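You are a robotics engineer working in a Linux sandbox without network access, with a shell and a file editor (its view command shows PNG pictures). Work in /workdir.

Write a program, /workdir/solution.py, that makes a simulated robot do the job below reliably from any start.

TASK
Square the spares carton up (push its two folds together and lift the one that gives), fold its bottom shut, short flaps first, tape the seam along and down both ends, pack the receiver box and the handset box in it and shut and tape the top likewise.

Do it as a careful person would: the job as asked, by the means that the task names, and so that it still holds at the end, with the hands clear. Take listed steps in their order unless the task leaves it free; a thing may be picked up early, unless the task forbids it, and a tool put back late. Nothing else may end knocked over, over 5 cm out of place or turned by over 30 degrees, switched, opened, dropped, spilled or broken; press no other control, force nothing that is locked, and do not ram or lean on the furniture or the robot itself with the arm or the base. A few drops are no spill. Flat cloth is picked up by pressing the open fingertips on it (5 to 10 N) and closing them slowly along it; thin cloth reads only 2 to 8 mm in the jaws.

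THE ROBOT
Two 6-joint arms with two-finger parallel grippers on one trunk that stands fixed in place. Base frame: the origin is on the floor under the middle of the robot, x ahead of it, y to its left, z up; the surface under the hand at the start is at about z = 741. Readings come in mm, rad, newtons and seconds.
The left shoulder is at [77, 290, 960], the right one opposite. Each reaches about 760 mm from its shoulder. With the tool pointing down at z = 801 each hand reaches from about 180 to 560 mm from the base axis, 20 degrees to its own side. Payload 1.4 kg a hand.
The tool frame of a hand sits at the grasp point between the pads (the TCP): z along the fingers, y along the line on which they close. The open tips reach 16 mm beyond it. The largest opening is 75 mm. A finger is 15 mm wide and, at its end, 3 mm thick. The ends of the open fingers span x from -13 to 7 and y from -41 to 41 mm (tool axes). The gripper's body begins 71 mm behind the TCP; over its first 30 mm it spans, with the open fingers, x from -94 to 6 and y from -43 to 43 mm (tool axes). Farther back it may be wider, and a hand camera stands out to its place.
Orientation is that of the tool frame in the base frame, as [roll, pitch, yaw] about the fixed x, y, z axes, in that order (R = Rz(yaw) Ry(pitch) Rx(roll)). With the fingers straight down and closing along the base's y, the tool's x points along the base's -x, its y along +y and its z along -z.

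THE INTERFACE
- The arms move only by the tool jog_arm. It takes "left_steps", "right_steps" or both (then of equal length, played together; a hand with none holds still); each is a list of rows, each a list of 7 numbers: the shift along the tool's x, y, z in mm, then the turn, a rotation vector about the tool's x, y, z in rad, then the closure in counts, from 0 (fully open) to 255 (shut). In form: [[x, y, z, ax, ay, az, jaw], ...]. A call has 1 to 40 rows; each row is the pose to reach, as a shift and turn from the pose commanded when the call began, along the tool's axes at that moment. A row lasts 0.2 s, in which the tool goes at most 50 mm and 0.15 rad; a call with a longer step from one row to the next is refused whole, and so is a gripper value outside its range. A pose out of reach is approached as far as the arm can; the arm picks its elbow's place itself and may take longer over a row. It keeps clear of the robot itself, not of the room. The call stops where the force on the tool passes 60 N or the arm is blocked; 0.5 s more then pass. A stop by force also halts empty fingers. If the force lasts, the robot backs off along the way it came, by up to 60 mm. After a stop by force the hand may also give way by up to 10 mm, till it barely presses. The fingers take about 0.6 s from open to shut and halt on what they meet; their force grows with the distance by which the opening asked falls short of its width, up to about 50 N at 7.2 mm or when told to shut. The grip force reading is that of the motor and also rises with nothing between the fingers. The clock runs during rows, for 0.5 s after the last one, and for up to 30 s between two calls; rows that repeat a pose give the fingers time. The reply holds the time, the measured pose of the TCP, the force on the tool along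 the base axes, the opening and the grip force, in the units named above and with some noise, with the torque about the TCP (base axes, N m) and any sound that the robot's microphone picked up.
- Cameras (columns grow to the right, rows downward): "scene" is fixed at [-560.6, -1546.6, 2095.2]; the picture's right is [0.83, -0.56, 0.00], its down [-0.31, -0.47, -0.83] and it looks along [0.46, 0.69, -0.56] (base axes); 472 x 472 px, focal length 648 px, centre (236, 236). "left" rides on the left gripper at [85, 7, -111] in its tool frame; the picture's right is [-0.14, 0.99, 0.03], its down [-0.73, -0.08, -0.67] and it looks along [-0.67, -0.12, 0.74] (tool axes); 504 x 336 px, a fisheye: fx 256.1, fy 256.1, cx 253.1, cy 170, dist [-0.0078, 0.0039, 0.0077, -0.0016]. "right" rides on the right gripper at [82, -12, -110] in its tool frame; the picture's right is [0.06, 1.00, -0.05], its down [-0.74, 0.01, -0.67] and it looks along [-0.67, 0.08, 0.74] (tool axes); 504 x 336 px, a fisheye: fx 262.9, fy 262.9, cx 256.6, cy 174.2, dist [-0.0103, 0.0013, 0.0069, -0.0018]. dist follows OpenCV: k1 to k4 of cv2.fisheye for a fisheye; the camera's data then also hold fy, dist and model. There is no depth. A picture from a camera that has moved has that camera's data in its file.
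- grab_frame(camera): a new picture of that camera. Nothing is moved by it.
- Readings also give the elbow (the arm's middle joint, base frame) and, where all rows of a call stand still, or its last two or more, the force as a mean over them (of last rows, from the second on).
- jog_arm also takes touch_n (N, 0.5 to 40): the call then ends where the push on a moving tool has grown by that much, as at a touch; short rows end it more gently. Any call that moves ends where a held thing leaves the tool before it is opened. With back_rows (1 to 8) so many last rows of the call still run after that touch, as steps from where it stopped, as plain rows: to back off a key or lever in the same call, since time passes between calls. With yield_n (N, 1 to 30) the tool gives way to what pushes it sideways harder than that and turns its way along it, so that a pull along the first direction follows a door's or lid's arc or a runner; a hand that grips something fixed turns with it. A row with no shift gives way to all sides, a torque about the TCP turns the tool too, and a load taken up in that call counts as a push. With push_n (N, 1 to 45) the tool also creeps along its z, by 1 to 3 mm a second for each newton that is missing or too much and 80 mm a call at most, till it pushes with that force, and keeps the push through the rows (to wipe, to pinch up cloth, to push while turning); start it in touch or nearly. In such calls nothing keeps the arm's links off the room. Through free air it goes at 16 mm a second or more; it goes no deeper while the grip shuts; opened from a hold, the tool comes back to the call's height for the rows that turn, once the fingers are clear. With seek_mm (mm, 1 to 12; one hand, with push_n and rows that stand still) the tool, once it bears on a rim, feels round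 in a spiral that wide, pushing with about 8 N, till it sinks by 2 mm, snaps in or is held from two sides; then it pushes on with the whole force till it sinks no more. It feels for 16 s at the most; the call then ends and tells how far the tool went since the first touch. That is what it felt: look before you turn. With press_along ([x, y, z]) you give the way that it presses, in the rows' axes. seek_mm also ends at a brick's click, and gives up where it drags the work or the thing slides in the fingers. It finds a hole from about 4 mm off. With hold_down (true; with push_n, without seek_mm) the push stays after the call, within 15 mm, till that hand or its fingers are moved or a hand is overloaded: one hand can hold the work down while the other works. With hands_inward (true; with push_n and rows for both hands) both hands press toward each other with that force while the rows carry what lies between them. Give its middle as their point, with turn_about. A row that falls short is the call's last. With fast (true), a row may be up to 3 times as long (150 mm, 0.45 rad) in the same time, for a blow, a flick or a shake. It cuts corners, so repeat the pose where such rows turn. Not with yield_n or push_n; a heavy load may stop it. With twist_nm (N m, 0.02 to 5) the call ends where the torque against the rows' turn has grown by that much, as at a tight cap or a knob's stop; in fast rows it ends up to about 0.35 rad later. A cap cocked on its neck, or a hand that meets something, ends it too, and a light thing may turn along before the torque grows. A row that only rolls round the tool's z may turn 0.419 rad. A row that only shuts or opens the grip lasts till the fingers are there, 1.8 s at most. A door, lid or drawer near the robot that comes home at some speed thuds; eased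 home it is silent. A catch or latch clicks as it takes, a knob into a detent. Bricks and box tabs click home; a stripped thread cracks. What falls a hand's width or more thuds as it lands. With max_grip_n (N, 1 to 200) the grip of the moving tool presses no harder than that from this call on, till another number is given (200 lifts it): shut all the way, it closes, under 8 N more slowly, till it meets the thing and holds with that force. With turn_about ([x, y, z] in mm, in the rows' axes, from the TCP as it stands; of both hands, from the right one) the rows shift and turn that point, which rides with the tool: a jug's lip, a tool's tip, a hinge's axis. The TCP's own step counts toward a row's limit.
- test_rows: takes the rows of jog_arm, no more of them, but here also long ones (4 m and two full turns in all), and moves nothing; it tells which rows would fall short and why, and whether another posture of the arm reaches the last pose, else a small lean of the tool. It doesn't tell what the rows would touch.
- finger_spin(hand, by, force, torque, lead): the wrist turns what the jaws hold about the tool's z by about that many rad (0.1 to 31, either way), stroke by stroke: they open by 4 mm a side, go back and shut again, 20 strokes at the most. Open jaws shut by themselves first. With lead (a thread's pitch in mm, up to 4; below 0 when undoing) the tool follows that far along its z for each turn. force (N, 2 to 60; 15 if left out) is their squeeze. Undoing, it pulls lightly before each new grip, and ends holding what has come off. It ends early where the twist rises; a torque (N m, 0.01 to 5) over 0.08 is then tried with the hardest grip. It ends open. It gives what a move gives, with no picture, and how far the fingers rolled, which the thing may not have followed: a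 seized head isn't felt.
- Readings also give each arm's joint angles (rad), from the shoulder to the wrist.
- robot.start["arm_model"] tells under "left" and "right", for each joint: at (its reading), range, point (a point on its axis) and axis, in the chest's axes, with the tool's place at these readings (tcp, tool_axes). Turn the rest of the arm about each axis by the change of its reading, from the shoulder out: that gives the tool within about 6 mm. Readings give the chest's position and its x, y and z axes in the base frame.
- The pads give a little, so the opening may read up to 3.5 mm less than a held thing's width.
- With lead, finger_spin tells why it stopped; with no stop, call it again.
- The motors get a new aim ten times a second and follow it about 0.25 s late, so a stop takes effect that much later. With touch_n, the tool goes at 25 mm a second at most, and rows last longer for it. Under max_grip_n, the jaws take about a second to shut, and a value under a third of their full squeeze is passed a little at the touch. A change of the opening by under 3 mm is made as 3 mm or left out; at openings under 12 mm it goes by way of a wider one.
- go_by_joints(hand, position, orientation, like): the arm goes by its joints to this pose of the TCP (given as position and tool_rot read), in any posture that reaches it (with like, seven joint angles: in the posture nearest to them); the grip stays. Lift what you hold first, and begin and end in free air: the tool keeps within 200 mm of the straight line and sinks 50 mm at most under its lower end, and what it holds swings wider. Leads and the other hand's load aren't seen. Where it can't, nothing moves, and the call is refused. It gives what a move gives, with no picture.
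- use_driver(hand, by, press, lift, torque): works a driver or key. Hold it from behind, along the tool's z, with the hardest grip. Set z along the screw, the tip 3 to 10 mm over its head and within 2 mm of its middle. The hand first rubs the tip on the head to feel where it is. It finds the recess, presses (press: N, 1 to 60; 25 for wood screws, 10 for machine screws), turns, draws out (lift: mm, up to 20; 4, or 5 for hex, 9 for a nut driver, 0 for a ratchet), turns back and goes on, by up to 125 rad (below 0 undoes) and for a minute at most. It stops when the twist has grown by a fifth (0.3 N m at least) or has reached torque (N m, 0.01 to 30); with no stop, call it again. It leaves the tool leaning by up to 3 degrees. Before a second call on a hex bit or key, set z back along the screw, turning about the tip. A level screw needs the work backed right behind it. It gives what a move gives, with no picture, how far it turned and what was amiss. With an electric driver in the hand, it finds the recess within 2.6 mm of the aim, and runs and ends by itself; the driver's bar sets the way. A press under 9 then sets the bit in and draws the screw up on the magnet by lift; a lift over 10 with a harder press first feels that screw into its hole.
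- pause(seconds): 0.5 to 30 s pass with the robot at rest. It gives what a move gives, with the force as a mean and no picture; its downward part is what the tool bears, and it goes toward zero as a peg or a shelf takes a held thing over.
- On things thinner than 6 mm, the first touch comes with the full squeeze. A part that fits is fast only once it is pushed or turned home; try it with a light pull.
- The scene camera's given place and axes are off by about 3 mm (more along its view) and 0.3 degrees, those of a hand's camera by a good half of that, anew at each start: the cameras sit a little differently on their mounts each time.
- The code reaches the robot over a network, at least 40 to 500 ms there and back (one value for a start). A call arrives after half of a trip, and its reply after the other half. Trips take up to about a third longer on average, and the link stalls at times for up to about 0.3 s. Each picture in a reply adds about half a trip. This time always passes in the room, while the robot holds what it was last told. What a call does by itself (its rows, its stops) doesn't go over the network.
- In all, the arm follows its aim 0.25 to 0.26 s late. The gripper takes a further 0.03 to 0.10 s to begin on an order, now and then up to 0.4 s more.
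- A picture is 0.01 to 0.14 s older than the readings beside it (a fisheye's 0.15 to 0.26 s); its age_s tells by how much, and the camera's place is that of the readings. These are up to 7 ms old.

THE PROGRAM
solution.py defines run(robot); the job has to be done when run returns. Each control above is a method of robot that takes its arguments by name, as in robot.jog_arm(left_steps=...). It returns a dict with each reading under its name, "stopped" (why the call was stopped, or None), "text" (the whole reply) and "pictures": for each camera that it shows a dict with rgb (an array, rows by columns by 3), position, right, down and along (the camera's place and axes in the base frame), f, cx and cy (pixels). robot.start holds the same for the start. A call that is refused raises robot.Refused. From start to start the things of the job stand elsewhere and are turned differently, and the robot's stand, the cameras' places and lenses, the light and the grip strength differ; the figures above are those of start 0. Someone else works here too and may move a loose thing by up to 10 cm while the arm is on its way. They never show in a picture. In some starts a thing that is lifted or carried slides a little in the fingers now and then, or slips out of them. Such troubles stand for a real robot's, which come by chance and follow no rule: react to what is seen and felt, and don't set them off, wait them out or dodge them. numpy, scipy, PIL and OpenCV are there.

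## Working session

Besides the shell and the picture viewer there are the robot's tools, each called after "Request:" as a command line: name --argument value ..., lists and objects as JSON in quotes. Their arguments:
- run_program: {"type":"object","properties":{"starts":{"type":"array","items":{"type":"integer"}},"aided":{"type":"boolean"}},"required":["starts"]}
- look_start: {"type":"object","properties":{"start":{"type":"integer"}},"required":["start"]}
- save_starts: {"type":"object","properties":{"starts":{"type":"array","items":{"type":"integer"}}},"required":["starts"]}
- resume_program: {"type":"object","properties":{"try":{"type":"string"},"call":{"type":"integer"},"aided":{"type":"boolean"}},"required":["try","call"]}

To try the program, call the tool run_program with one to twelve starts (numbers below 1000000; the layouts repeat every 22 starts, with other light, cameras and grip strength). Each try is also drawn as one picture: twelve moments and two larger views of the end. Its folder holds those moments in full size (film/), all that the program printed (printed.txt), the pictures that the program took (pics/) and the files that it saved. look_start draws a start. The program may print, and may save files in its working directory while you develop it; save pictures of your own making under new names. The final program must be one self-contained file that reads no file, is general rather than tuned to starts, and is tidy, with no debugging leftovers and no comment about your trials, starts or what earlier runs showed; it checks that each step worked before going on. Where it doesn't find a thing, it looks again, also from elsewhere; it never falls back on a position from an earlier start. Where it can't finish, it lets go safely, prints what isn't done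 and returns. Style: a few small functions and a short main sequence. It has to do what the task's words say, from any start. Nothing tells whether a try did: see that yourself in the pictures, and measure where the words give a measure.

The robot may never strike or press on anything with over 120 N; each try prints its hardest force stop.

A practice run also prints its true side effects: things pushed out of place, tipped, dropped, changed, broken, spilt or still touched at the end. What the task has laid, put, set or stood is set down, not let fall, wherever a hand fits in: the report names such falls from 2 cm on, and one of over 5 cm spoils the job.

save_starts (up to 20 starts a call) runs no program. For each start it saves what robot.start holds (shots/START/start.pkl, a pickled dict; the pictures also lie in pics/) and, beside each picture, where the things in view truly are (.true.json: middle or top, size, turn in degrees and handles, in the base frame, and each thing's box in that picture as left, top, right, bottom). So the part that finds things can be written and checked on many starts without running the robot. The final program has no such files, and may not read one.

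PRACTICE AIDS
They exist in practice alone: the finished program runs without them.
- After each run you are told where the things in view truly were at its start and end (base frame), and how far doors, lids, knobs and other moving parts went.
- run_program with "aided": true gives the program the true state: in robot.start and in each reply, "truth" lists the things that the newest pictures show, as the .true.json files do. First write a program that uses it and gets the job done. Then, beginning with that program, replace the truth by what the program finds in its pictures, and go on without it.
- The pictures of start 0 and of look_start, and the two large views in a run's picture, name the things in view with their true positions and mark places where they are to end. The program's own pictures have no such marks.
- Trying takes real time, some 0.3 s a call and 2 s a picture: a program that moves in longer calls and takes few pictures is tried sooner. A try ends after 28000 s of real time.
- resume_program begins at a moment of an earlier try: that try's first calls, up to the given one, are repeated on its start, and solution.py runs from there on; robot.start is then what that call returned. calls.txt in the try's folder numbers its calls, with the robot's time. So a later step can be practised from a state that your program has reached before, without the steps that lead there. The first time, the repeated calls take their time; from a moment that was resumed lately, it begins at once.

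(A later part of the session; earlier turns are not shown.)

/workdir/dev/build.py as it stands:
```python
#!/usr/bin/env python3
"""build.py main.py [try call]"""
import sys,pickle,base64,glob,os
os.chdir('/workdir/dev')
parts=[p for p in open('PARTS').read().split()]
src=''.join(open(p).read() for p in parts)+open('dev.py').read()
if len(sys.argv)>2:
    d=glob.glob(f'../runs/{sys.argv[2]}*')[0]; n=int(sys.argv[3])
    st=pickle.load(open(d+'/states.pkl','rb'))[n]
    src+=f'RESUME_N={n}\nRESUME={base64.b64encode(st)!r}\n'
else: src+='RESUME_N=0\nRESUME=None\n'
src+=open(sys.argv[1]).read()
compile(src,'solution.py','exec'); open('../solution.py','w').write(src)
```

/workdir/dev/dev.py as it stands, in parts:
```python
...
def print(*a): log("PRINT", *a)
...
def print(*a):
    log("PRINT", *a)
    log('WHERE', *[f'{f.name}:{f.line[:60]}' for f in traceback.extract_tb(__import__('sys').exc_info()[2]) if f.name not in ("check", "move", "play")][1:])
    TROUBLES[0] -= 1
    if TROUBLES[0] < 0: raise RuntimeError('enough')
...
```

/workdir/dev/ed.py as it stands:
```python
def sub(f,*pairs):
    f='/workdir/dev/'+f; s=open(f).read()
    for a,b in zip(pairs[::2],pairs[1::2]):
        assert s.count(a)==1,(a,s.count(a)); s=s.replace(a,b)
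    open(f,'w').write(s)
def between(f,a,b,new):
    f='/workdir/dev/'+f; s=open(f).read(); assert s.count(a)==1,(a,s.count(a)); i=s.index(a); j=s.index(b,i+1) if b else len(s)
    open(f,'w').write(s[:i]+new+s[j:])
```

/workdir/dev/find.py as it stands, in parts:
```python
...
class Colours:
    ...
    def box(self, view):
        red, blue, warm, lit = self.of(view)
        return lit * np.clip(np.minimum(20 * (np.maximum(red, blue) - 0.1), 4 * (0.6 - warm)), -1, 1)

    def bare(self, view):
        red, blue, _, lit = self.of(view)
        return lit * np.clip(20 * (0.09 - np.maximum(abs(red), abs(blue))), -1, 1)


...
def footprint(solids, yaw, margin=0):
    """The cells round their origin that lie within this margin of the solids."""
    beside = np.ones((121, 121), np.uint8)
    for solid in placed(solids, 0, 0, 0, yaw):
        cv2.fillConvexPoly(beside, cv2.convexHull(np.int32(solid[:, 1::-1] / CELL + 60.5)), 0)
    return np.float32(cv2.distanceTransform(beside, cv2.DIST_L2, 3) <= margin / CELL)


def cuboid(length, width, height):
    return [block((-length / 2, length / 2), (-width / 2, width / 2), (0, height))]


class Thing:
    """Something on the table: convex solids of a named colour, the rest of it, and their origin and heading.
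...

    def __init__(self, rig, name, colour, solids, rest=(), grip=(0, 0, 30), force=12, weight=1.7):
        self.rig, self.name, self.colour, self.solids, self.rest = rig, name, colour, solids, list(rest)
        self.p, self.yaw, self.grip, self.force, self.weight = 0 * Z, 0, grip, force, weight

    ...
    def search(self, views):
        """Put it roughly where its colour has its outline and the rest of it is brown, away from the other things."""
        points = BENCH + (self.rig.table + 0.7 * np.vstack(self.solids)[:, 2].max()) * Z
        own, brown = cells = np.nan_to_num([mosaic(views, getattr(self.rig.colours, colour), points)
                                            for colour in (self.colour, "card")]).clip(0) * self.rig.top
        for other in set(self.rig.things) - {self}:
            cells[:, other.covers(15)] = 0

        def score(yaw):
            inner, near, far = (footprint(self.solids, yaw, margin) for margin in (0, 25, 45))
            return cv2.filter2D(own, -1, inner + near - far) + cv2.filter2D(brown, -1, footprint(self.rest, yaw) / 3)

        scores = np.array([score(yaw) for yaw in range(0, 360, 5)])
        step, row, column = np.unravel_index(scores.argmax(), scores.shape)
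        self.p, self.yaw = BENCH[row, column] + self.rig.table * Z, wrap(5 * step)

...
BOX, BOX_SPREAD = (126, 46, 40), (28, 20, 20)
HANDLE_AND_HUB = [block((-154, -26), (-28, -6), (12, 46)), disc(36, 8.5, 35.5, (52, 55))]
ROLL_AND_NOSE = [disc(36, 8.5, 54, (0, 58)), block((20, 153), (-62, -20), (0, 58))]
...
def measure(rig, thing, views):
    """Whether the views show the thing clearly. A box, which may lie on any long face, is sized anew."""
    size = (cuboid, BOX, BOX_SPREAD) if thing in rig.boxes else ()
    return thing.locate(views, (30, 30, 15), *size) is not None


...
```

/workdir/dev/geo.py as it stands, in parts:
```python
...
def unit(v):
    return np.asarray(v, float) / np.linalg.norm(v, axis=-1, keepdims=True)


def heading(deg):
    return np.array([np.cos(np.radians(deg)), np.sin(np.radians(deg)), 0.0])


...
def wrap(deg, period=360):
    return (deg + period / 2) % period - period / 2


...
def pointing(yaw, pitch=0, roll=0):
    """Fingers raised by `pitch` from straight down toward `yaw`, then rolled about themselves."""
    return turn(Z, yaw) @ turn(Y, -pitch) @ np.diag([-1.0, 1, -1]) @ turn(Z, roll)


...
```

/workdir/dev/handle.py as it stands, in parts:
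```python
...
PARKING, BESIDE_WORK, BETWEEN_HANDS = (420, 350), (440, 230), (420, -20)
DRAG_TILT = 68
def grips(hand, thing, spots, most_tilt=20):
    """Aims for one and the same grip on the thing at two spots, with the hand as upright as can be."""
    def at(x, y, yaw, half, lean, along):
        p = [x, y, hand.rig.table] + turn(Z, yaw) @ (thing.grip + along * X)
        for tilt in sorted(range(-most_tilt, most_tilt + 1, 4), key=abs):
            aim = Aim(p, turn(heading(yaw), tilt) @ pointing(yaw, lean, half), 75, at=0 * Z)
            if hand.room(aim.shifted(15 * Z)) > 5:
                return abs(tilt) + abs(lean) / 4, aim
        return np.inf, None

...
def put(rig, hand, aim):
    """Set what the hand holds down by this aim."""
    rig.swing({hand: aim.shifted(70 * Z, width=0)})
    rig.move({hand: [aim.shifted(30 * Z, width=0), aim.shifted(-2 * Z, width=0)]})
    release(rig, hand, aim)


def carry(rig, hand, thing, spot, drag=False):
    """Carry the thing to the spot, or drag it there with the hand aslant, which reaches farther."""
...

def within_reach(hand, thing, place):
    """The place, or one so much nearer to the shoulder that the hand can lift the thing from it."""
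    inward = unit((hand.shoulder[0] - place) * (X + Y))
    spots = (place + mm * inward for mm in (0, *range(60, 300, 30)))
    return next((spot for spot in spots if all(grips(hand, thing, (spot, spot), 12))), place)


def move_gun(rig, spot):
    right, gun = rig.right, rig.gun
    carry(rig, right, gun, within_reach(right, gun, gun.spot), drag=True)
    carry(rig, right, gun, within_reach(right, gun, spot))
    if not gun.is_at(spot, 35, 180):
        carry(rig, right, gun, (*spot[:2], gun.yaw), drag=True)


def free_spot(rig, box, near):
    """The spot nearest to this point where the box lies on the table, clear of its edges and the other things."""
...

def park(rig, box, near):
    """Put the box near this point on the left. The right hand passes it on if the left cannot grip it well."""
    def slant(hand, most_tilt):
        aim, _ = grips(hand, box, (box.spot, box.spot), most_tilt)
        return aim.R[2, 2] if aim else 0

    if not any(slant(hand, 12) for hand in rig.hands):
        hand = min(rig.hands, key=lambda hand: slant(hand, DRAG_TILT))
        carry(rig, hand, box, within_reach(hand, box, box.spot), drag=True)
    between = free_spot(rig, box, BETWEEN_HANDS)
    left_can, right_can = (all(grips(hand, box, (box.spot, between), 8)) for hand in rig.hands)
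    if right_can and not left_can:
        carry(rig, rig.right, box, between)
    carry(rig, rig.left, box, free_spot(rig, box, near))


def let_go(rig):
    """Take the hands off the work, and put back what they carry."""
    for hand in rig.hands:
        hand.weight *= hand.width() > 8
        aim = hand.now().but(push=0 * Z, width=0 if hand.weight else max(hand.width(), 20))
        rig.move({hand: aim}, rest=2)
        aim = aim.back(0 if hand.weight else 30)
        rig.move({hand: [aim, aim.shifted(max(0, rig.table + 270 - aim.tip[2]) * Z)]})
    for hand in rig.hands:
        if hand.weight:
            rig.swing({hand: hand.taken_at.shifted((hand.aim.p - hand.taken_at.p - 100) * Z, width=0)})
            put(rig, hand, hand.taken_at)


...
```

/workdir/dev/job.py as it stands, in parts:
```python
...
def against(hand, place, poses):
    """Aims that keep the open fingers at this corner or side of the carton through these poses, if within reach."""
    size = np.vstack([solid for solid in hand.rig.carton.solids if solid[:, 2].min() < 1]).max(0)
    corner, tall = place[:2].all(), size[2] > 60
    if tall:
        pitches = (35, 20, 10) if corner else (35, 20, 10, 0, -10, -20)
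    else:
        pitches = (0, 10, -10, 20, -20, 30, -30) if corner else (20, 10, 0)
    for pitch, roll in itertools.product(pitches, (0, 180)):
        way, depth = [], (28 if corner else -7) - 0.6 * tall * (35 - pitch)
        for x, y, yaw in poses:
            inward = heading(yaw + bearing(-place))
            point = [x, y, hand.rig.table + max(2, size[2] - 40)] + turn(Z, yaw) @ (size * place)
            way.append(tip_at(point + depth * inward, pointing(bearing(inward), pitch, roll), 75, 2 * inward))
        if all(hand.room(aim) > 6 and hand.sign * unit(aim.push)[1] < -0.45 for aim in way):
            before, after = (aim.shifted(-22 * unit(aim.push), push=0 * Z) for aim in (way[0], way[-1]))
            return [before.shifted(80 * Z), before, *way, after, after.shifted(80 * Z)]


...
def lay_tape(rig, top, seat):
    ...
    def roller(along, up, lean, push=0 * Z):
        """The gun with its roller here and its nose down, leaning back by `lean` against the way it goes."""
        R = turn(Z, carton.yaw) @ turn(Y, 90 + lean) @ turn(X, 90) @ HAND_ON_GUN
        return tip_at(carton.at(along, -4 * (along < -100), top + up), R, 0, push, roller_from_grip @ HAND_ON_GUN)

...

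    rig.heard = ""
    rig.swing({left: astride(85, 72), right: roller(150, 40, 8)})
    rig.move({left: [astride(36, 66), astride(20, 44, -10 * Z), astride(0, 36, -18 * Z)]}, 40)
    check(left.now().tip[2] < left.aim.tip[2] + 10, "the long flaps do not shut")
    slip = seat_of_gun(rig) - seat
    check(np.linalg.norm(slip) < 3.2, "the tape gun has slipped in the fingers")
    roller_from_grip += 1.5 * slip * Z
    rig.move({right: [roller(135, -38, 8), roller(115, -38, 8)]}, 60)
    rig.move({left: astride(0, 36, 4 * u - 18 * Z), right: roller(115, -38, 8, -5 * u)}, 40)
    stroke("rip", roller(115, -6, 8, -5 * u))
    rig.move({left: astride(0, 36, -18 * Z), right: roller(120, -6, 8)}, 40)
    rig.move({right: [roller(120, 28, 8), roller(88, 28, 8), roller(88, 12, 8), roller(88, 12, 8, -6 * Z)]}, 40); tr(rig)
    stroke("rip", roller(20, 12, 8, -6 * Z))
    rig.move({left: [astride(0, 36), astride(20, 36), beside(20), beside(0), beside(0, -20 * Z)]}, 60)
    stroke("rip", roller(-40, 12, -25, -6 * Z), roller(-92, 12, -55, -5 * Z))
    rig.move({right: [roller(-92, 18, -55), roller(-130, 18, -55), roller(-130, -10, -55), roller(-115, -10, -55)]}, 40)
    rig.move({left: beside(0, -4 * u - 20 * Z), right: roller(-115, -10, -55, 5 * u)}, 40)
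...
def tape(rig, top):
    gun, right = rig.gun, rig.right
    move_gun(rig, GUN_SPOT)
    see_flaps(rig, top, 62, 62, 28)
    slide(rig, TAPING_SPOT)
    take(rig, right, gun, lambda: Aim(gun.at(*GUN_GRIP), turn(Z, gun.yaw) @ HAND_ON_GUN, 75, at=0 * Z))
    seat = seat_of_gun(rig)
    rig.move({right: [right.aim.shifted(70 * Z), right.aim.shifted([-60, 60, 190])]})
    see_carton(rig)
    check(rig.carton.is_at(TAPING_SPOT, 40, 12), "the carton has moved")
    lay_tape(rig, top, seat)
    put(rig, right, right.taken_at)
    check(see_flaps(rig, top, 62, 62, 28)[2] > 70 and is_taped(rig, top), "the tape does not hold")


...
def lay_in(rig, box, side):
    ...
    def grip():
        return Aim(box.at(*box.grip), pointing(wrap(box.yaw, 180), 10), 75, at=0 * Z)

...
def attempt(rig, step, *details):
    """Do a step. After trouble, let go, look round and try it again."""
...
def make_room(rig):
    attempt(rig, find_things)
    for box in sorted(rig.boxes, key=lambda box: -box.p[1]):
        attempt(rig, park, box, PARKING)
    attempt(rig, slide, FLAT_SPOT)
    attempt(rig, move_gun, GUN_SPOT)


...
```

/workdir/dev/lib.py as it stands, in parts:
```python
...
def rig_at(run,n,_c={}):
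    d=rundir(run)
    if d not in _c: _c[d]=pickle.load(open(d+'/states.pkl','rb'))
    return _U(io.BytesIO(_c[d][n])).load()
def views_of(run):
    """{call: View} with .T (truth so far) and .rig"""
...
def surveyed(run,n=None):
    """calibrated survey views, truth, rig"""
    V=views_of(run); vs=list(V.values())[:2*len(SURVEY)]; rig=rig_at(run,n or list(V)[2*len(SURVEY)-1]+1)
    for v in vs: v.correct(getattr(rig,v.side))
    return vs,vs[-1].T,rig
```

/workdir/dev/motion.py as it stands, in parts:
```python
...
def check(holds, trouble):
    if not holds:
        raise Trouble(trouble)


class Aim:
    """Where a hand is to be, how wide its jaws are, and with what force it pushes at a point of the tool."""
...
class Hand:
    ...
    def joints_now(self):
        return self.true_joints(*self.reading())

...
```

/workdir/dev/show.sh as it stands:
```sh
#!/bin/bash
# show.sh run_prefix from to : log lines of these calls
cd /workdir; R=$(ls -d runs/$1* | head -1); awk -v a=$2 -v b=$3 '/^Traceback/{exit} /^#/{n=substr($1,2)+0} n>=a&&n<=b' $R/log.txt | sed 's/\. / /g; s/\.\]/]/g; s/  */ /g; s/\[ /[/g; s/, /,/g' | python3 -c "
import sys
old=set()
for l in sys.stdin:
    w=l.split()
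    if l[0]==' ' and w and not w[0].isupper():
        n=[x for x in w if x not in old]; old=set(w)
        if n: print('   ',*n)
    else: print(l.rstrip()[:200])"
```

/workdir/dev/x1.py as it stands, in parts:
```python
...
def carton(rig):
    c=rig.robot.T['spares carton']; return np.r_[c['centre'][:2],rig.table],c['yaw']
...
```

```bash
cd /workdir; grep -h "leant on" runs/09*/log.txt | sed -E 's/^(#[0-9]+ [a-z_]+).*TEXT/\1/' | cut -c1-120; dev/show.sh 097_start91 316 323 | cut -c1-200; cd dev; python3 -c "
from lib import *
for r,n in (('097_start91',319),('097_start97',299)):
  for k in (n-1,n,n+1,n+2):
    rig=rig_at(r,k); print(k,rig.left.joints_now().round(),rig.right.joints_now().round())
"
```

```text
#563 lay_in the left forearm leant on something, up to 5 N
#319 lay_in the left forearm leant on something, up to 5 N
#299 lay_in the left forearm leant on something, up to 4 N
#316 lay_in 871 L [470 -7 841] e [-1 -1 5] w53
    lB=93 lT=-36 lW=87 rT=-36 rW=87 spa[537,8,797]y-86t90 rec[480,-12,833]y-85t4 han[508,328,759]y-177t0
#317 lay_in 873 L [426 -9 829] e [-3 2 -1] w53
    spa[528,9,797]y-86t90 rec[429,-14,816]y-86t10
#318 lay_in 874 L [426 -9 780] e [-1 -1 10] w53 f [-1 0 -2]
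    spa[528,9,797]y-85t90 rec[436,-17,776]y-86t11
#319 lay_in 876 L [426 -9 780] e [0 -2 5] w62 TEXT the left forearm leant on something,up to 5 N
    spa[529,8,797]y-86t90 rec[438,-18,770]y-85t0
#320 lay_in 881 L [470 -7 981] e [-1 0 -3] w62
    spa[532,9,797]y-86t90 rec[438,-17,770]y-83t0
#321 see_carton 889 L [430 208 1282] e [-2 0 -3] w0 R [430 -174 1278] e [2 -1 -1] w0
 SEEN carton [464.7 2.5] -86.8 err [3.7 3 ] -1.3 clarity 0.97
318 [-39.  77. -64.  77. -18.  47.] [-10.  11. -35.  75.  55.  95.]
319 [-39.  79. -67.  77. -18.  48.] [-10.  11. -35.  75.  55.  95.]
320 [-38.  53. -58.  73.  -9.  48.] [-10.  11. -35.  75.  55.  95.]
321 [ 10.   9. -33.  74. -55. -95.] [-10.  11. -35.  75.  55.  95.]
298 [-39.  69. -59.  84. -17.  50.] [-10.  10. -35.  75.  55.  95.]
299 [-39.  70. -49.  73. -17.  50.] [-10.  10. -35.  75.  55.  95.]
300 [-39.  70. -49.  73. -17.  50.] [-10.  10. -35.  75.  55.  95.]
301 [-39.  51. -60.  82.  -9.  51.] [-10.  10. -35.  75.  55.  95.]
```

```bash
cd /workdir/dev; python3 - <<'E'
from ed import *
sub('job.py','''    if tall:
        pitches = (35, 20, 10) if corner else (35, 20, 10, 0, -10, -20)
    else:
        pitches = (0, 10, -10, 20, -20, 30, -30) if corner else (20, 10, 0)
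''','''    if corner:
        room, pitches = 6, (35, 20, 10) if tall else (0, 10, -10, 20, -20, 30, -30)
    else:
        room, pitches = (1, (35, 20, 10, 0, -10, -20)) if tall else (6, (20, 10, 0))
''','if all(hand.room(aim) > 6 and hand.sign','if all(hand.room(aim) > room and hand.sign',
'[roller(135, -38, 8), roller(115, -38, 8)]','[roller(135, -46, 8), roller(115, -46, 8)]',
'roller(115, -38, 8, -5 * u)','roller(115, -46, 8, -5 * u)',
'Aim(box.at(*box.grip), pointing(wrap','Aim(box.at(z=30), pointing(wrap',
'''    put(rig, right, right.taken_at)
    check(see_flaps''','''    attempt(rig, put_back, right)
    check(see_flaps''',
'key=lambda box: -box.p[1])','key=lambda box: np.linalg.norm(box.p - rig.left.shoulder[0]))')
sub('find.py','grip=(0, 0, 30)','grip=(0, 0, 24)',
'''            inner, near, far = (footprint(self.solids, yaw, margin) for margin in (0, 25, 45))
            return cv2.filter2D(own, -1, inner + near - far) + cv2.filter2D(brown, -1, footprint(self.rest, yaw) / 3)
''','''            near, far = (footprint(self.solids + self.rest, yaw, margin) for margin in (25, 45))
            return (cv2.filter2D(own, -1, footprint(self.solids, yaw)) + cv2.filter2D(brown, -1, footprint(self.rest, yaw)) / 3
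                    - cv2.filter2D(cells.max(0), -1, far - near))
''','Put it roughly where its colour has its outline and the rest of it is brown, away from the other things.',
'Put it roughly where its colour has its outline, the rest of it is brown and the table round it is bare.')
between('handle.py','def within_reach','def move_gun','''def nearer(hand, spot, mm):
    return spot + mm * unit((hand.shoulder[0] - spot) * (X + Y))


def within_reach(hand, thing, place):
    """The place, or one so much nearer to the shoulder that the hand can lift the thing from it."""
    spots = (nearer(hand, place, mm) for mm in (0, *range(60, 300, 30)))
    return next((spot for spot in spots if all(grips(hand, thing, (spot, spot), 12))), place)


''')
between('handle.py','def park','def let_go','''def park(rig, box, near):
    """Put the box near this point on the left. The right hand passes it on if the left cannot grip it well."""
    def lifts(hand):
        return all(grips(hand, box, (box.spot, between), 8))

    def tilt(hand):
        aim, _ = grips(hand, box, (box.spot, box.spot), DRAG_TILT)
        return abs(aim.R[2, 1]) if aim else 1

    between = free_spot(rig, box, BETWEEN_HANDS)
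    for _ in range(3):
        if not any(map(lifts, rig.hands)):
            hand = min(rig.hands, key=tilt)
            carry(rig, hand, box, nearer(hand, box.spot, 80), drag=True)
    if lifts(rig.right) and not lifts(rig.left):
        carry(rig, rig.right, box, between)
    carry(rig, rig.left, box, free_spot(rig, box, near))


def put_back(rig, hand):
    if hand.weight:
        put(rig, hand, hand.taken_at)


''')
E
sed -n '/^def let_go/,/^def look_round/p' handle.py; cat t4.py; time python3 t4.py 2>&1 | tail -30 | cut -c1-200
```

```text
def let_go(rig):
    """Take the hands off the work, and put back what they carry."""
    for hand in rig.hands:
        hand.weight *= hand.width() > 8
        aim = hand.now().but(push=0 * Z, width=0 if hand.weight else max(hand.width(), 20))
        rig.move({hand: aim}, rest=2)
        aim = aim.back(0 if hand.weight else 30)
        rig.move({hand: [aim, aim.shifted(max(0, rig.table + 270 - aim.tip[2]) * Z)]})
    for hand in rig.hands:
        if hand.weight:
            rig.swing({hand: hand.taken_at.shifted((hand.aim.p - hand.taken_at.p - 100) * Z, width=0)})
            put(rig, hand, hand.taken_at)


def look_round(rig):
"""find_things offline on surveyed runs; errors after removing the frame's rigid offset"""
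exec(open('/workdir/dev/lib.py').read())
from multiprocessing import Pool
def f(s):
  global survey
  views,T,rig=surveyed(s); survey=lambda r:views; rig.things=[]
  t0=time.time(); find_things(rig); o=[s,'dz',round(rig.table-T['handset box']['foot_top_z'][0],1)]
  t=T['spares carton']; T['c']=dict(centre=t['centre']+70*heading(t['yaw']),yaw=t['yaw'])
  N=('c','blue tape gun','receiver box','handset box'); th=[rig.carton,rig.gun,*rig.boxes]
  a=np.array([t.p[0]+1j*t.p[1] for t in th]); b=np.array([T[n]['centre'][0]+1j*T[n]['centre'][1] for n in N]); a-=a.mean(); b-=b.mean(); r=np.angle((a*b.conj()).sum()); e=a-b*np.exp(1j*r)
  for t,n,e in zip(th,N,e):
    o+=['|',n[:3],np.round([e.real,e.imag]),round(wrap(t.yaw-np.degrees(r)-T[n]['yaw'],180 if 'box' in n else 360),1),round(t.clarity,2),(np.ptp(t.solids[0],axis=0)-T[n]['size']).round() if 'box' in n else '']
  for b in sorted(rig.boxes,key=lambda b:-b.p[1]):
    w=free_spot(rig,b,BETWEEN_HANDS); b.put_at(free_spot(rig,b,PARKING)); o+=['P',w[:2],b.p[:2],round(rig.left.room(Aim(b.at(*b.grip),pointing(0,10),0)))]
  print(*o,flush=True)
Pool(2).map(f,sys.argv[1:])
real	0m0.598s
user	0m0.652s
sys	0m0.066s
```

```bash
cd /workdir/dev; cat > t37.py <<'E'
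"""search only, on surveyed runs"""
exec(open('/workdir/dev/lib.py').read())
from multiprocessing import Pool
def f(s):
  views,T,rig=surveyed(s)
  rig.things=carton,gun,a,b=[Thing(rig,"carton","card",cuboid(340,241,9)),Thing(rig,"tape gun","blue",HANDLE_AND_HUB,ROLL_AND_NOSE),Thing(rig,"box","box",cuboid(*BOX)),Thing(rig,"box","box",cuboid(*BOX))]
  for t in rig.things: t.search(views)
  t=T['spares carton']; c=t['centre']+70*heading(t['yaw']); g=T['blue tape gun']; d=lambda t,c:round(np.linalg.norm((t.p-c)[:2]))
  return f"{s[:3]}:{s[9:]} {d(carton,c)}/{wrap(carton.yaw-t['yaw'],180):.0f} {d(gun,g['centre'])}/{wrap(gun.yaw-g['yaw']):.0f} "+' '.join(str(min(d(x,T[n]['centre']) for x in(a,b))) for n in('receiver box','handset box'))
R=[os.path.basename(d) for d in sorted(glob.glob('/workdir/runs/09[457]_*'))]
print(' | '.join(Pool(2).map(f,R)))
V=views_of('097_start95'); vs=[V[k] for k in V if 72<k<122]; rig=rig_at('097_start95',121); b=rig.boxes[1]; b.search(vs); print(b.spot,measure(rig,b,vs),b.spot,np.ptp(b.solids[0],axis=0),b.clarity)
E
time python3 t37.py
```

```text
Still running in the background as job /tmp/bash_jobs.1000/18f83fc44063 (pid 21216).
```

```bash
J=/tmp/bash_jobs.1000/18f83fc44063; cat $J/rc $J/stdout $J/stderr 2>&1 | cut -c1-2000; ps aux --sort=-%cpu | head -6 | cut -c1-160; free -m
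```

```text
cat: /tmp/bash_jobs.1000/18f83fc44063/rc: No such file or directory
USER       PID %CPU %MEM    VSZ   RSS TTY      STAT START   TIME COMMAND
root         1  0.4  0.3  67116 14484 ?        S<Ll Jan04   3:53 /process_api --firecracker-init --addr 0.0.0.0:2024 --max-ws-buffer-size 32768 --block-local-co
               total        used        free      shared  buff/cache   available
Mem:            3983        3432         623          13         105         551
Swap:              0           0           0
```

```bash
kill -- -$(cat /tmp/bash_jobs.1000/18f83fc44063/pid) 2>/dev/null; pkill -f t37.py; cd /workdir; ls; ls dev; cat dev/t37.py; cat dev/lib.py; cat dev/all.sh; free -m
```

```text
dev
pics
runs
shots
solution.py
start0
v
ALL22
PARTS
all.sh
ba.py
ba2.py
ba3.py
ba4.py
ba5.py
ba6.py
ba7.py
ba8.py
ba9.py
base0.py
build.py
cam.py
camerr.py
coll.py
dev.py
dry.py
ed.py
find.py
fits.sh
genposes.py
geo.py
go.sh
gun0.py
gunk.py
handle.py
job.py
job_old.py
kin.py
last.sh
layouts.py
lib.py
log.txt
m.py
m_all.py
m_cal.py
m_inspect.py
m_long.py
m_square.py
m_tumble.py
motion.py
motion_old.py
plot.py
see.py
sheet.py
show.sh
sum.sh
t.py
t1.py
t10.py
t11.py
t12.py
t13.py
t14.py
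t15.py
t16.py
t17.py
t18.py
t19.py
t2.py
t20.py
t21.py
t22.py
t23.py
t24.py
t25.py
t26.py
t27.py
t28.py
t29.py
t3.py
t30.py
t31.py
t32.py
t33.py
t34.py
t35.py
t36.py
t37.py
t4.py
t5.py
t6.py
t7.py
t8.py
t9.py
tapek.py
x1.py
zoom.py
"""search only, on surveyed runs"""
exec(open('/workdir/dev/lib.py').read())
from multiprocessing import Pool
def f(s):
  views,T,rig=surveyed(s)
  rig.things=carton,gun,a,b=[Thing(rig,"carton","card",cuboid(340,241,9)),Thing(rig,"tape gun","blue",HANDLE_AND_HUB,ROLL_AND_NOSE),Thing(rig,"box","box",cuboid(*BOX)),Thing(rig,"box","box",cuboid(*BOX))]
  for t in rig.things: t.search(views)
  t=T['spares carton']; c=t['centre']+70*heading(t['yaw']); g=T['blue tape gun']; d=lambda t,c:round(np.linalg.norm((t.p-c)[:2]))
  return f"{s[:3]}:{s[9:]} {d(carton,c)}/{wrap(carton.yaw-t['yaw'],180):.0f} {d(gun,g['centre'])}/{wrap(gun.yaw-g['yaw']):.0f} "+' '.join(str(min(d(x,T[n]['centre']) for x in(a,b))) for n in('receiver box','handset box'))
R=[os.path.basename(d) for d in sorted(glob.glob('/workdir/runs/09[457]_*'))]
print(' | '.join(Pool(2).map(f,R)))
V=views_of('097_start95'); vs=[V[k] for k in V if 72<k<122]; rig=rig_at('097_start95',121); b=rig.boxes[1]; b.search(vs); print(b.spot,measure(rig,b,vs),b.spot,np.ptp(b.solids[0],axis=0),b.clarity)
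"""all parts as one module, for offline tests"""
import os,sys,pickle,glob,time
for _p in open('/workdir/dev/PARTS').read().split(): exec(compile(open('/workdir/dev/'+_p).read(),'/workdir/dev/'+_p,'exec'))
np.set_printoptions(precision=1,suppress=True,linewidth=220)
def save(f,rgb): cv2.imwrite(f,np.ascontiguousarray(rgb[...,::-1]))
def sheet(I,cols,f='/workdir/v/a.png'):
    I=[np.dstack([i]*3) if i.ndim==2 else i for i in I]; I=I+[0*I[0]]*(-len(I)%cols); save(f,np.vstack([np.hstack(I[i:i+cols]) for i in range(0,len(I),cols)]).astype(np.uint8))
class _U(pickle.Unpickler):
    def persistent_load(s, n): return globals()[n]
def kept(f): return _U(open(glob.glob(f if f[0]=='/' else '/workdir/runs/'+f)[0],'rb')).load()
import io
def rundir(run): return sorted(glob.glob(f'/workdir/runs/{run}*'))[0]
def rig_at(run,n,_c={}):
    d=rundir(run)
    if d not in _c: _c[d]=pickle.load(open(d+'/states.pkl','rb'))
    return _U(io.BytesIO(_c[d][n])).load()
def views_of(run):
    """{call: View} with .T (truth so far) and .rig"""
    d=rundir(run); out={}; T={}; files={s:[f for f in sorted(glob.glob(f'{d}/pics/*_{s}.png'),key=lambda f:int(f.split('/')[-1].split('_')[0]))] for s in('left','right')}
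    rec=pickle.load(open(d+'/rec.pkl','rb'))
    for s in files: k=sum(s in p for *_,p in rec); files[s]=files[s][len(files[s])-k:]
    for n,name,r,p in rec:
        T={**T,**{t['name']:t for t in r.get('truth',[])}}
        for s in files:
            if s in p:
                p[s]['rgb']=cv2.imread(files[s].pop(0))[...,::-1].copy(); rig=rig_at(run,n)
                rig.robot=type('F',(),dict(grab_frame=lambda self,camera:dict(pictures=p)))(); v=out[n]=View(getattr(rig,s)); v.T=T; rig.robot=None; v.rig=rig
    return out
def surveyed(run,n=None):
    """calibrated survey views, truth, rig"""
    V=views_of(run); vs=list(V.values())[:2*len(SURVEY)]; rig=rig_at(run,n or list(V)[2*len(SURVEY)-1]+1)
    for v in vs: v.correct(getattr(rig,v.side))
    return vs,vs[-1].T,rig
#!/bin/bash
# build the whole job with logging (no dry run)
cd /workdir; python3 dev/build.py ${1:-m_all.py} && python3 -m pyflakes solution.py 2>/dev/null | grep -i undefined; true
               total        used        free      shared  buff/cache   available
Mem:            3983        1066        2988          13         105        2917
Swap:              0           0           0
```

```bash
cd /workdir/dev; wc -l $(cat PARTS); cat geo.py motion.py
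```

```text
  102 geo.py
  182 motion.py
  155 see.py
  235 find.py
  159 handle.py
  488 job.py
 1321 total
import contextlib
import itertools

import cv2
import numpy as np
from scipy.optimize import differential_evolution
from scipy.sparse import coo_matrix
from scipy.sparse.csgraph import connected_components
from scipy.spatial.transform import Rotation

X, Y, Z = np.eye(3)


def unit(v):
    return np.asarray(v, float) / np.linalg.norm(v, axis=-1, keepdims=True)


def heading(deg):
    return np.array([np.cos(np.radians(deg)), np.sin(np.radians(deg)), 0.0])


def bearing(v):
    return np.degrees(np.arctan2(v[1], v[0]))


def wrap(deg, period=360):
    return (deg + period / 2) % period - period / 2


def spin(vector):
    """Rotation matrix of a rotation vector (rad)."""
    angle = np.linalg.norm(vector)
    x, y, z = np.asarray(vector) / max(angle, 1e-12)
    k = np.array([[0, -z, y], [z, 0, -x], [-y, x, 0]])
    return np.eye(3) + np.sin(angle) * k + (1 - np.cos(angle)) * k @ k


def turn(axis, deg):
    return spin(np.radians(deg) * np.asarray(axis))


def rotvec(matrix):
    return Rotation.from_matrix(matrix).as_rotvec()


def tool_axes(fingers, closing):
    """Tool orientation with z along `fingers` and y as near to `closing` as can be."""
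    z = unit(fingers)
    x = unit(np.cross(closing, z))
    return np.c_[x, np.cross(z, x), z]


def pointing(yaw, pitch=0, roll=0):
    """Fingers raised by `pitch` from straight down toward `yaw`, then rolled about themselves."""
    return turn(Z, yaw) @ turn(Y, -pitch) @ np.diag([-1.0, 1, -1]) @ turn(Z, roll)


SHOULDER = {"left": (np.array([60.0, 300, 960]), np.eye(3)), "right": (np.array([60.0, -300, 960]), np.eye(3))}
UPPER_ARM, FOREARM, WRIST_LINK = np.array([0, 0, 264.0]), np.array([245.0, 0, 60]), 74.0
WRIST_IN_TOOL = np.array([-44.0, 0, -166.3])
TOOL_ON_FLANGE = np.array([[0, 0, 1.0], [0, 1, 0], [-1, 0, 0]])
JOINT_LIMITS = np.array([[-140, 140], [-88, 118], [-70, 85], [-88, 88], [-88, 88], [-118, 118]])
JOINT_AXES = (Z, Y, Y, Y, Z, X)
JOINT_STIFFNESS = np.array([80e3, 80e3, 80e3, 10e3, 10e3, 10e3])
JOINT_LAG = np.array([0.22, 0.55, 0.5, 0.45, 0.4, 0.3])
JOINT_PLAY = np.array([0.19, 0.03, 0.01, 0.01, 0.04, 0.02])
JOINT_BENDING = 0.07
ROW_LIMITS = 48, 0.14
HAND_BULGES, TRUNK_EDGE = np.array([[85, 0, -111], [-110, 0, -150]]), np.array([170, np.inf, 925])
JOINT_SAG, HAND_MIDDLE = np.array([0, 1.5, 0.42, 0.45, 1.0, 0.35]), np.array([-30.0, 0, -100])


def links(shoulder, joints):
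    """Origins and orientations of the six links at these joint angles (deg)."""
    offsets = (0 * X, 20 * X, UPPER_ARM, FOREARM, WRIST_LINK * X, 0 * X)
    (p, R), out = shoulder, []
    for offset, axis, angle in zip(offsets, JOINT_AXES, joints):
        p, R = p + R @ offset, R @ turn(axis, angle)
        out.append((p, R))
    return out


def forward(shoulder, joints):
    p, R = links(shoulder, joints)[-1]
    R = R @ TOOL_ON_FLANGE
    return p - R @ WRIST_IN_TOOL, R


def inverse(shoulder, p, R):
    """Joint angles (deg) for a tool pose, and by how much (mm) it is out of reach."""
    wrist = (p + R @ WRIST_IN_TOOL - shoulder[0]) @ shoulder[1]
    swing = bearing(wrist)
    M = turn(Z, -swing) @ shoulder[1].T @ R @ TOOL_ON_FLANGE.T
    pitch = np.arctan2(-M[2, 0], M[0, 0])
    yaw, roll = np.arcsin(np.clip(M[1, 0], -1, 1)), np.arctan2(-M[1, 2], M[1, 1])
    out = np.hypot(*wrist[:2]) - 20 - WRIST_LINK * np.cos(pitch)
    up = wrist[2] + WRIST_LINK * np.sin(pitch)
    a, b, c = UPPER_ARM[2], np.linalg.norm(FOREARM), np.hypot(out, up)
    bend = np.arccos(np.clip((c * c - a * a - b * b) / (2 * a * b), -1, 1))
    lift = np.arctan2(out, up) - np.arctan2(b * np.sin(bend), a + b * np.cos(bend))
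    elbow = bend - np.arctan2(FOREARM[0], FOREARM[2])
    return np.r_[swing, np.degrees([lift, elbow, pitch - lift - elbow, yaw, roll])], max(0, c - a - b)


class Trouble(Exception):
    """A step did not work."""


def check(holds, trouble):
    if not holds:
        raise Trouble(trouble)


class Aim:
    """Where a hand is to be, how wide its jaws are, and with what force it pushes at a point of the tool."""

    def __init__(self, p, R, width, push=(0, 0, 0), at=(0, 0, 16)):
        self.p, self.R, self.width = np.array(p, float), R, width
        self.push, self.at = np.array(push, float), np.array(at, float)

    def but(self, **changes):
        return Aim(**{**vars(self), **changes})

    def shifted(self, by, **changes):
        return self.but(p=self.p + by, **changes)

    def back(self, mm, **changes):
        return self.shifted(-mm * self.R[:, 2], **changes)

    def toward(self, other, share):
        R = self.R @ spin(share * rotvec(self.R.T @ other.R))
        tip = self.p + self.R @ other.at
        return tip_at(tip + share * (other.tip - tip), R, self.width + share * (other.width - self.width),
                      self.push + share * (other.push - self.push), other.at)

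    @property
    def tip(self):
        return self.p + self.R @ self.at


def tip_at(point, R, width=0, push=(0, 0, 0), at=(0, 0, 16)):
    return Aim(point - R @ at, R, width, push, at)


def give(shoulder, joints, point, force):
    """How far (deg) the soft joints must be led ahead for the arm to exert this force at this point."""
    frames = links(shoulder, joints)
    axes = np.array([R @ axis for (_, R), axis in zip(frames, JOINT_AXES)])
    moments = np.cross(point - np.array([p for p, _ in frames]), force)
    return np.degrees((axes * moments).sum(1) / JOINT_STIFFNESS)


class Hand:
    """One arm. Aims are true poses: the errors of the joints' readings are allowed for here."""

    def __init__(self, rig, side):
        self.rig, self.side, self.sign = rig, side, 1 if side == "left" else -1
        self.shoulder = SHOULDER[side]
        self.zero, self.mount, self.trend = np.zeros(6), np.zeros(6), np.zeros(6)
        self.weight, self.weight_at, self.taken_at = 0.0, np.zeros(3), None
        self.commanded = self.reading()
        self.aim = Aim(*self.commanded, self.width())

    def reading(self):
        state = self.rig.state
        R = Rotation.from_euler("xyz", state[self.side + "_tool_rot"]).as_matrix()
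        return np.array(state[self.side + "_position"]), R

    def width(self):
        return self.rig.state[self.side + "_grip_width"]

    def joints(self, aim):
        return inverse(self.shoulder, aim.p, aim.R)[0]

    def room(self, aim):
        """The least room that the joints have to their limits (deg), or the hand to the trunk (mm), at this aim."""
        joints, beyond = inverse(self.shoulder, aim.p, aim.R)
        clear = (aim.p + HAND_BULGES @ aim.R.T - TRUNK_EDGE).max(1).min()
        return min(((joints - self.zero - JOINT_LIMITS.T) * [[1], [-1]]).min() - beyond, clear)

    def load(self, joints, aim):
        return (give(self.shoulder, joints, aim.tip, aim.push)
                + give(self.shoulder, joints, aim.p + aim.R @ self.weight_at, self.weight * Z))

    def slack(self, joints, aim):
        """By how much (deg) bending and play keep the joints behind their motors."""
        sag = JOINT_SAG * give(self.shoulder, joints, aim.p + aim.R @ HAND_MIDDLE, Z)
        return sag + JOINT_BENDING * self.load(joints, aim) + JOINT_PLAY * self.trend

    def true_joints(self, p, R):
        """The joint angles that go with a reading of the tool's pose."""
        joints = inverse(SHOULDER[self.side], p, R)[0] + self.zero
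        return joints - self.slack(joints, self.aim.but(p=p, R=R))

    def joints_now(self):
        return self.true_joints(*self.reading())

    def now(self):
        p, R = forward(self.shoulder, self.joints_now())
        return self.aim.but(p=p, R=R)

    def off(self):
        return np.linalg.norm(self.now().tip - self.aim.tip)

    def eased(self, aim, room=4):
        """The aim, leant about its tip by as little as gives the joints this much room."""
        for _ in range(30):
            if self.room(aim) >= room:
                break
            leans = [turn(unit(np.subtract(axis, 1)), 2) @ aim.R for axis in np.ndindex(3, 3, 3) if axis != (1, 1, 1)]
            aim = max((aim.but(p=aim.tip - R @ aim.at, R=R) for R in leans), key=self.room)
        return aim

    def command(self, aim):
        if self.room(aim) < 0:
            raise Trouble(f"the {self.side} hand cannot reach {aim.tip.round()} {self.joints(aim).round()}")
        joints = self.joints(aim)
        load = self.load(joints, aim)
        joints = joints - self.zero + self.slack(joints, aim) + load + self.trend * (JOINT_LAG + 0.05 * abs(load))
        return forward(SHOULDER[self.side], np.clip(joints, JOINT_LIMITS[:, 0] + 1, JOINT_LIMITS[:, 1] - 1))

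    def rows(self, aims):
        """The rows of one call that lead the hand through these aims."""
        (p0, R0), rows = self.commanded, []
        for aim in aims:
            self.trend = (self.trend + (5 * (self.joints(aim) - self.joints(self.aim))).clip(-1, 1)).clip(-1, 1)
            (p, R), (to_p, to_R), self.aim = self.commanded, self.command(aim), aim
            step = np.array([to_p - p, rotvec(R.T @ to_R)])
            step /= max(1, *np.linalg.norm(step, axis=1) / ROW_LIMITS)
            p, R = self.commanded = p + step[0], R @ spin(step[1])
            jaw = int(np.clip(round(255 * (1 - aim.width / 75)), 0, 255))
            rows.append([*(R0.T @ (p - p0)).tolist(), *rotvec(R0.T @ R).tolist(), jaw])
        return rows

    def anchor(self):
        """Command the pose that the hand has, so that the rows have a known origin."""
        self.aim = self.now().but(push=0 * Z)
        p, R = self.commanded = self.reading()
        self.rig.state = self.rig.robot.go_by_joints(
            hand=self.side, position=p.tolist(), orientation=Rotation.from_matrix(R).as_euler("xyz").tolist())


class Rig:
    """Both arms, and what is known of the bench."""

    def __init__(self, robot):
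        self.robot, self.state, self.heard, self.things = robot, robot.start, "", []
        self.hands = self.left, self.right = Hand(self, "left"), Hand(self, "right")

    def play(self, tracks, **options):
        """Send one row for each aim of the tracks, which are of equal length."""
        for first in range(0, len(next(iter(tracks.values()))), 40):
            rows = {hand.side + "_steps": hand.rows(aims[first:first + 40]) for hand, aims in tracks.items()}
            self.state = self.robot.jog_arm(**rows, **options)
            self.heard += self.state["text"].partition("heard:")[2].partition("\n")[0]
            if self.state["stopped"] or "short" in self.state["text"]:
                for hand in self.hands:
                    hand.anchor()
                raise Trouble("a move was stopped")

    def move(self, paths, speed=100, rest=0):
        """Lead each hand through its aims (lists of equal length) in straight lines, at `speed` mm/s."""
        paths = {hand: [hand.aim, *map(hand.eased, np.ravel(way))] for hand, way in paths.items()}
        tracks = {hand: [] for hand in paths}
        for leg in range(1, len(next(iter(paths.values())))):
            count = 1
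            for hand, way in paths.items():
                (p0, R0), (p1, R1) = hand.command(way[leg - 1]), hand.command(way[leg])
                length = max(np.linalg.norm(p1 - p0), 280 * np.linalg.norm(rotvec(R0.T @ R1)))
                count = max(count, int(np.ceil(length / min(0.2 * speed, 32))))
            for hand, way in paths.items():
                tracks[hand] += [hand.eased(way[leg - 1].toward(way[leg], (i + 1) / count), 0) for i in range(count)]
        self.play({hand: track + track[-1:] * rest for hand, track in tracks.items()})

    def swing(self, aims, speed=160, rest=0):
        """Go to these aims through free air by turning each joint evenly."""
        paths = {hand: [] for hand in aims}
        for hand, aim in aims.items():
            start, end = hand.joints(hand.aim), hand.joints(hand.eased(aim))
            for share in (0.25, 0.5, 0.75):
                p, R = forward(hand.shoulder, start + share * (end - start))
                paths[hand].append(hand.aim.toward(aim, share).but(p=p, R=R))
            paths[hand].append(aim)
        self.move(paths, speed, rest)
```

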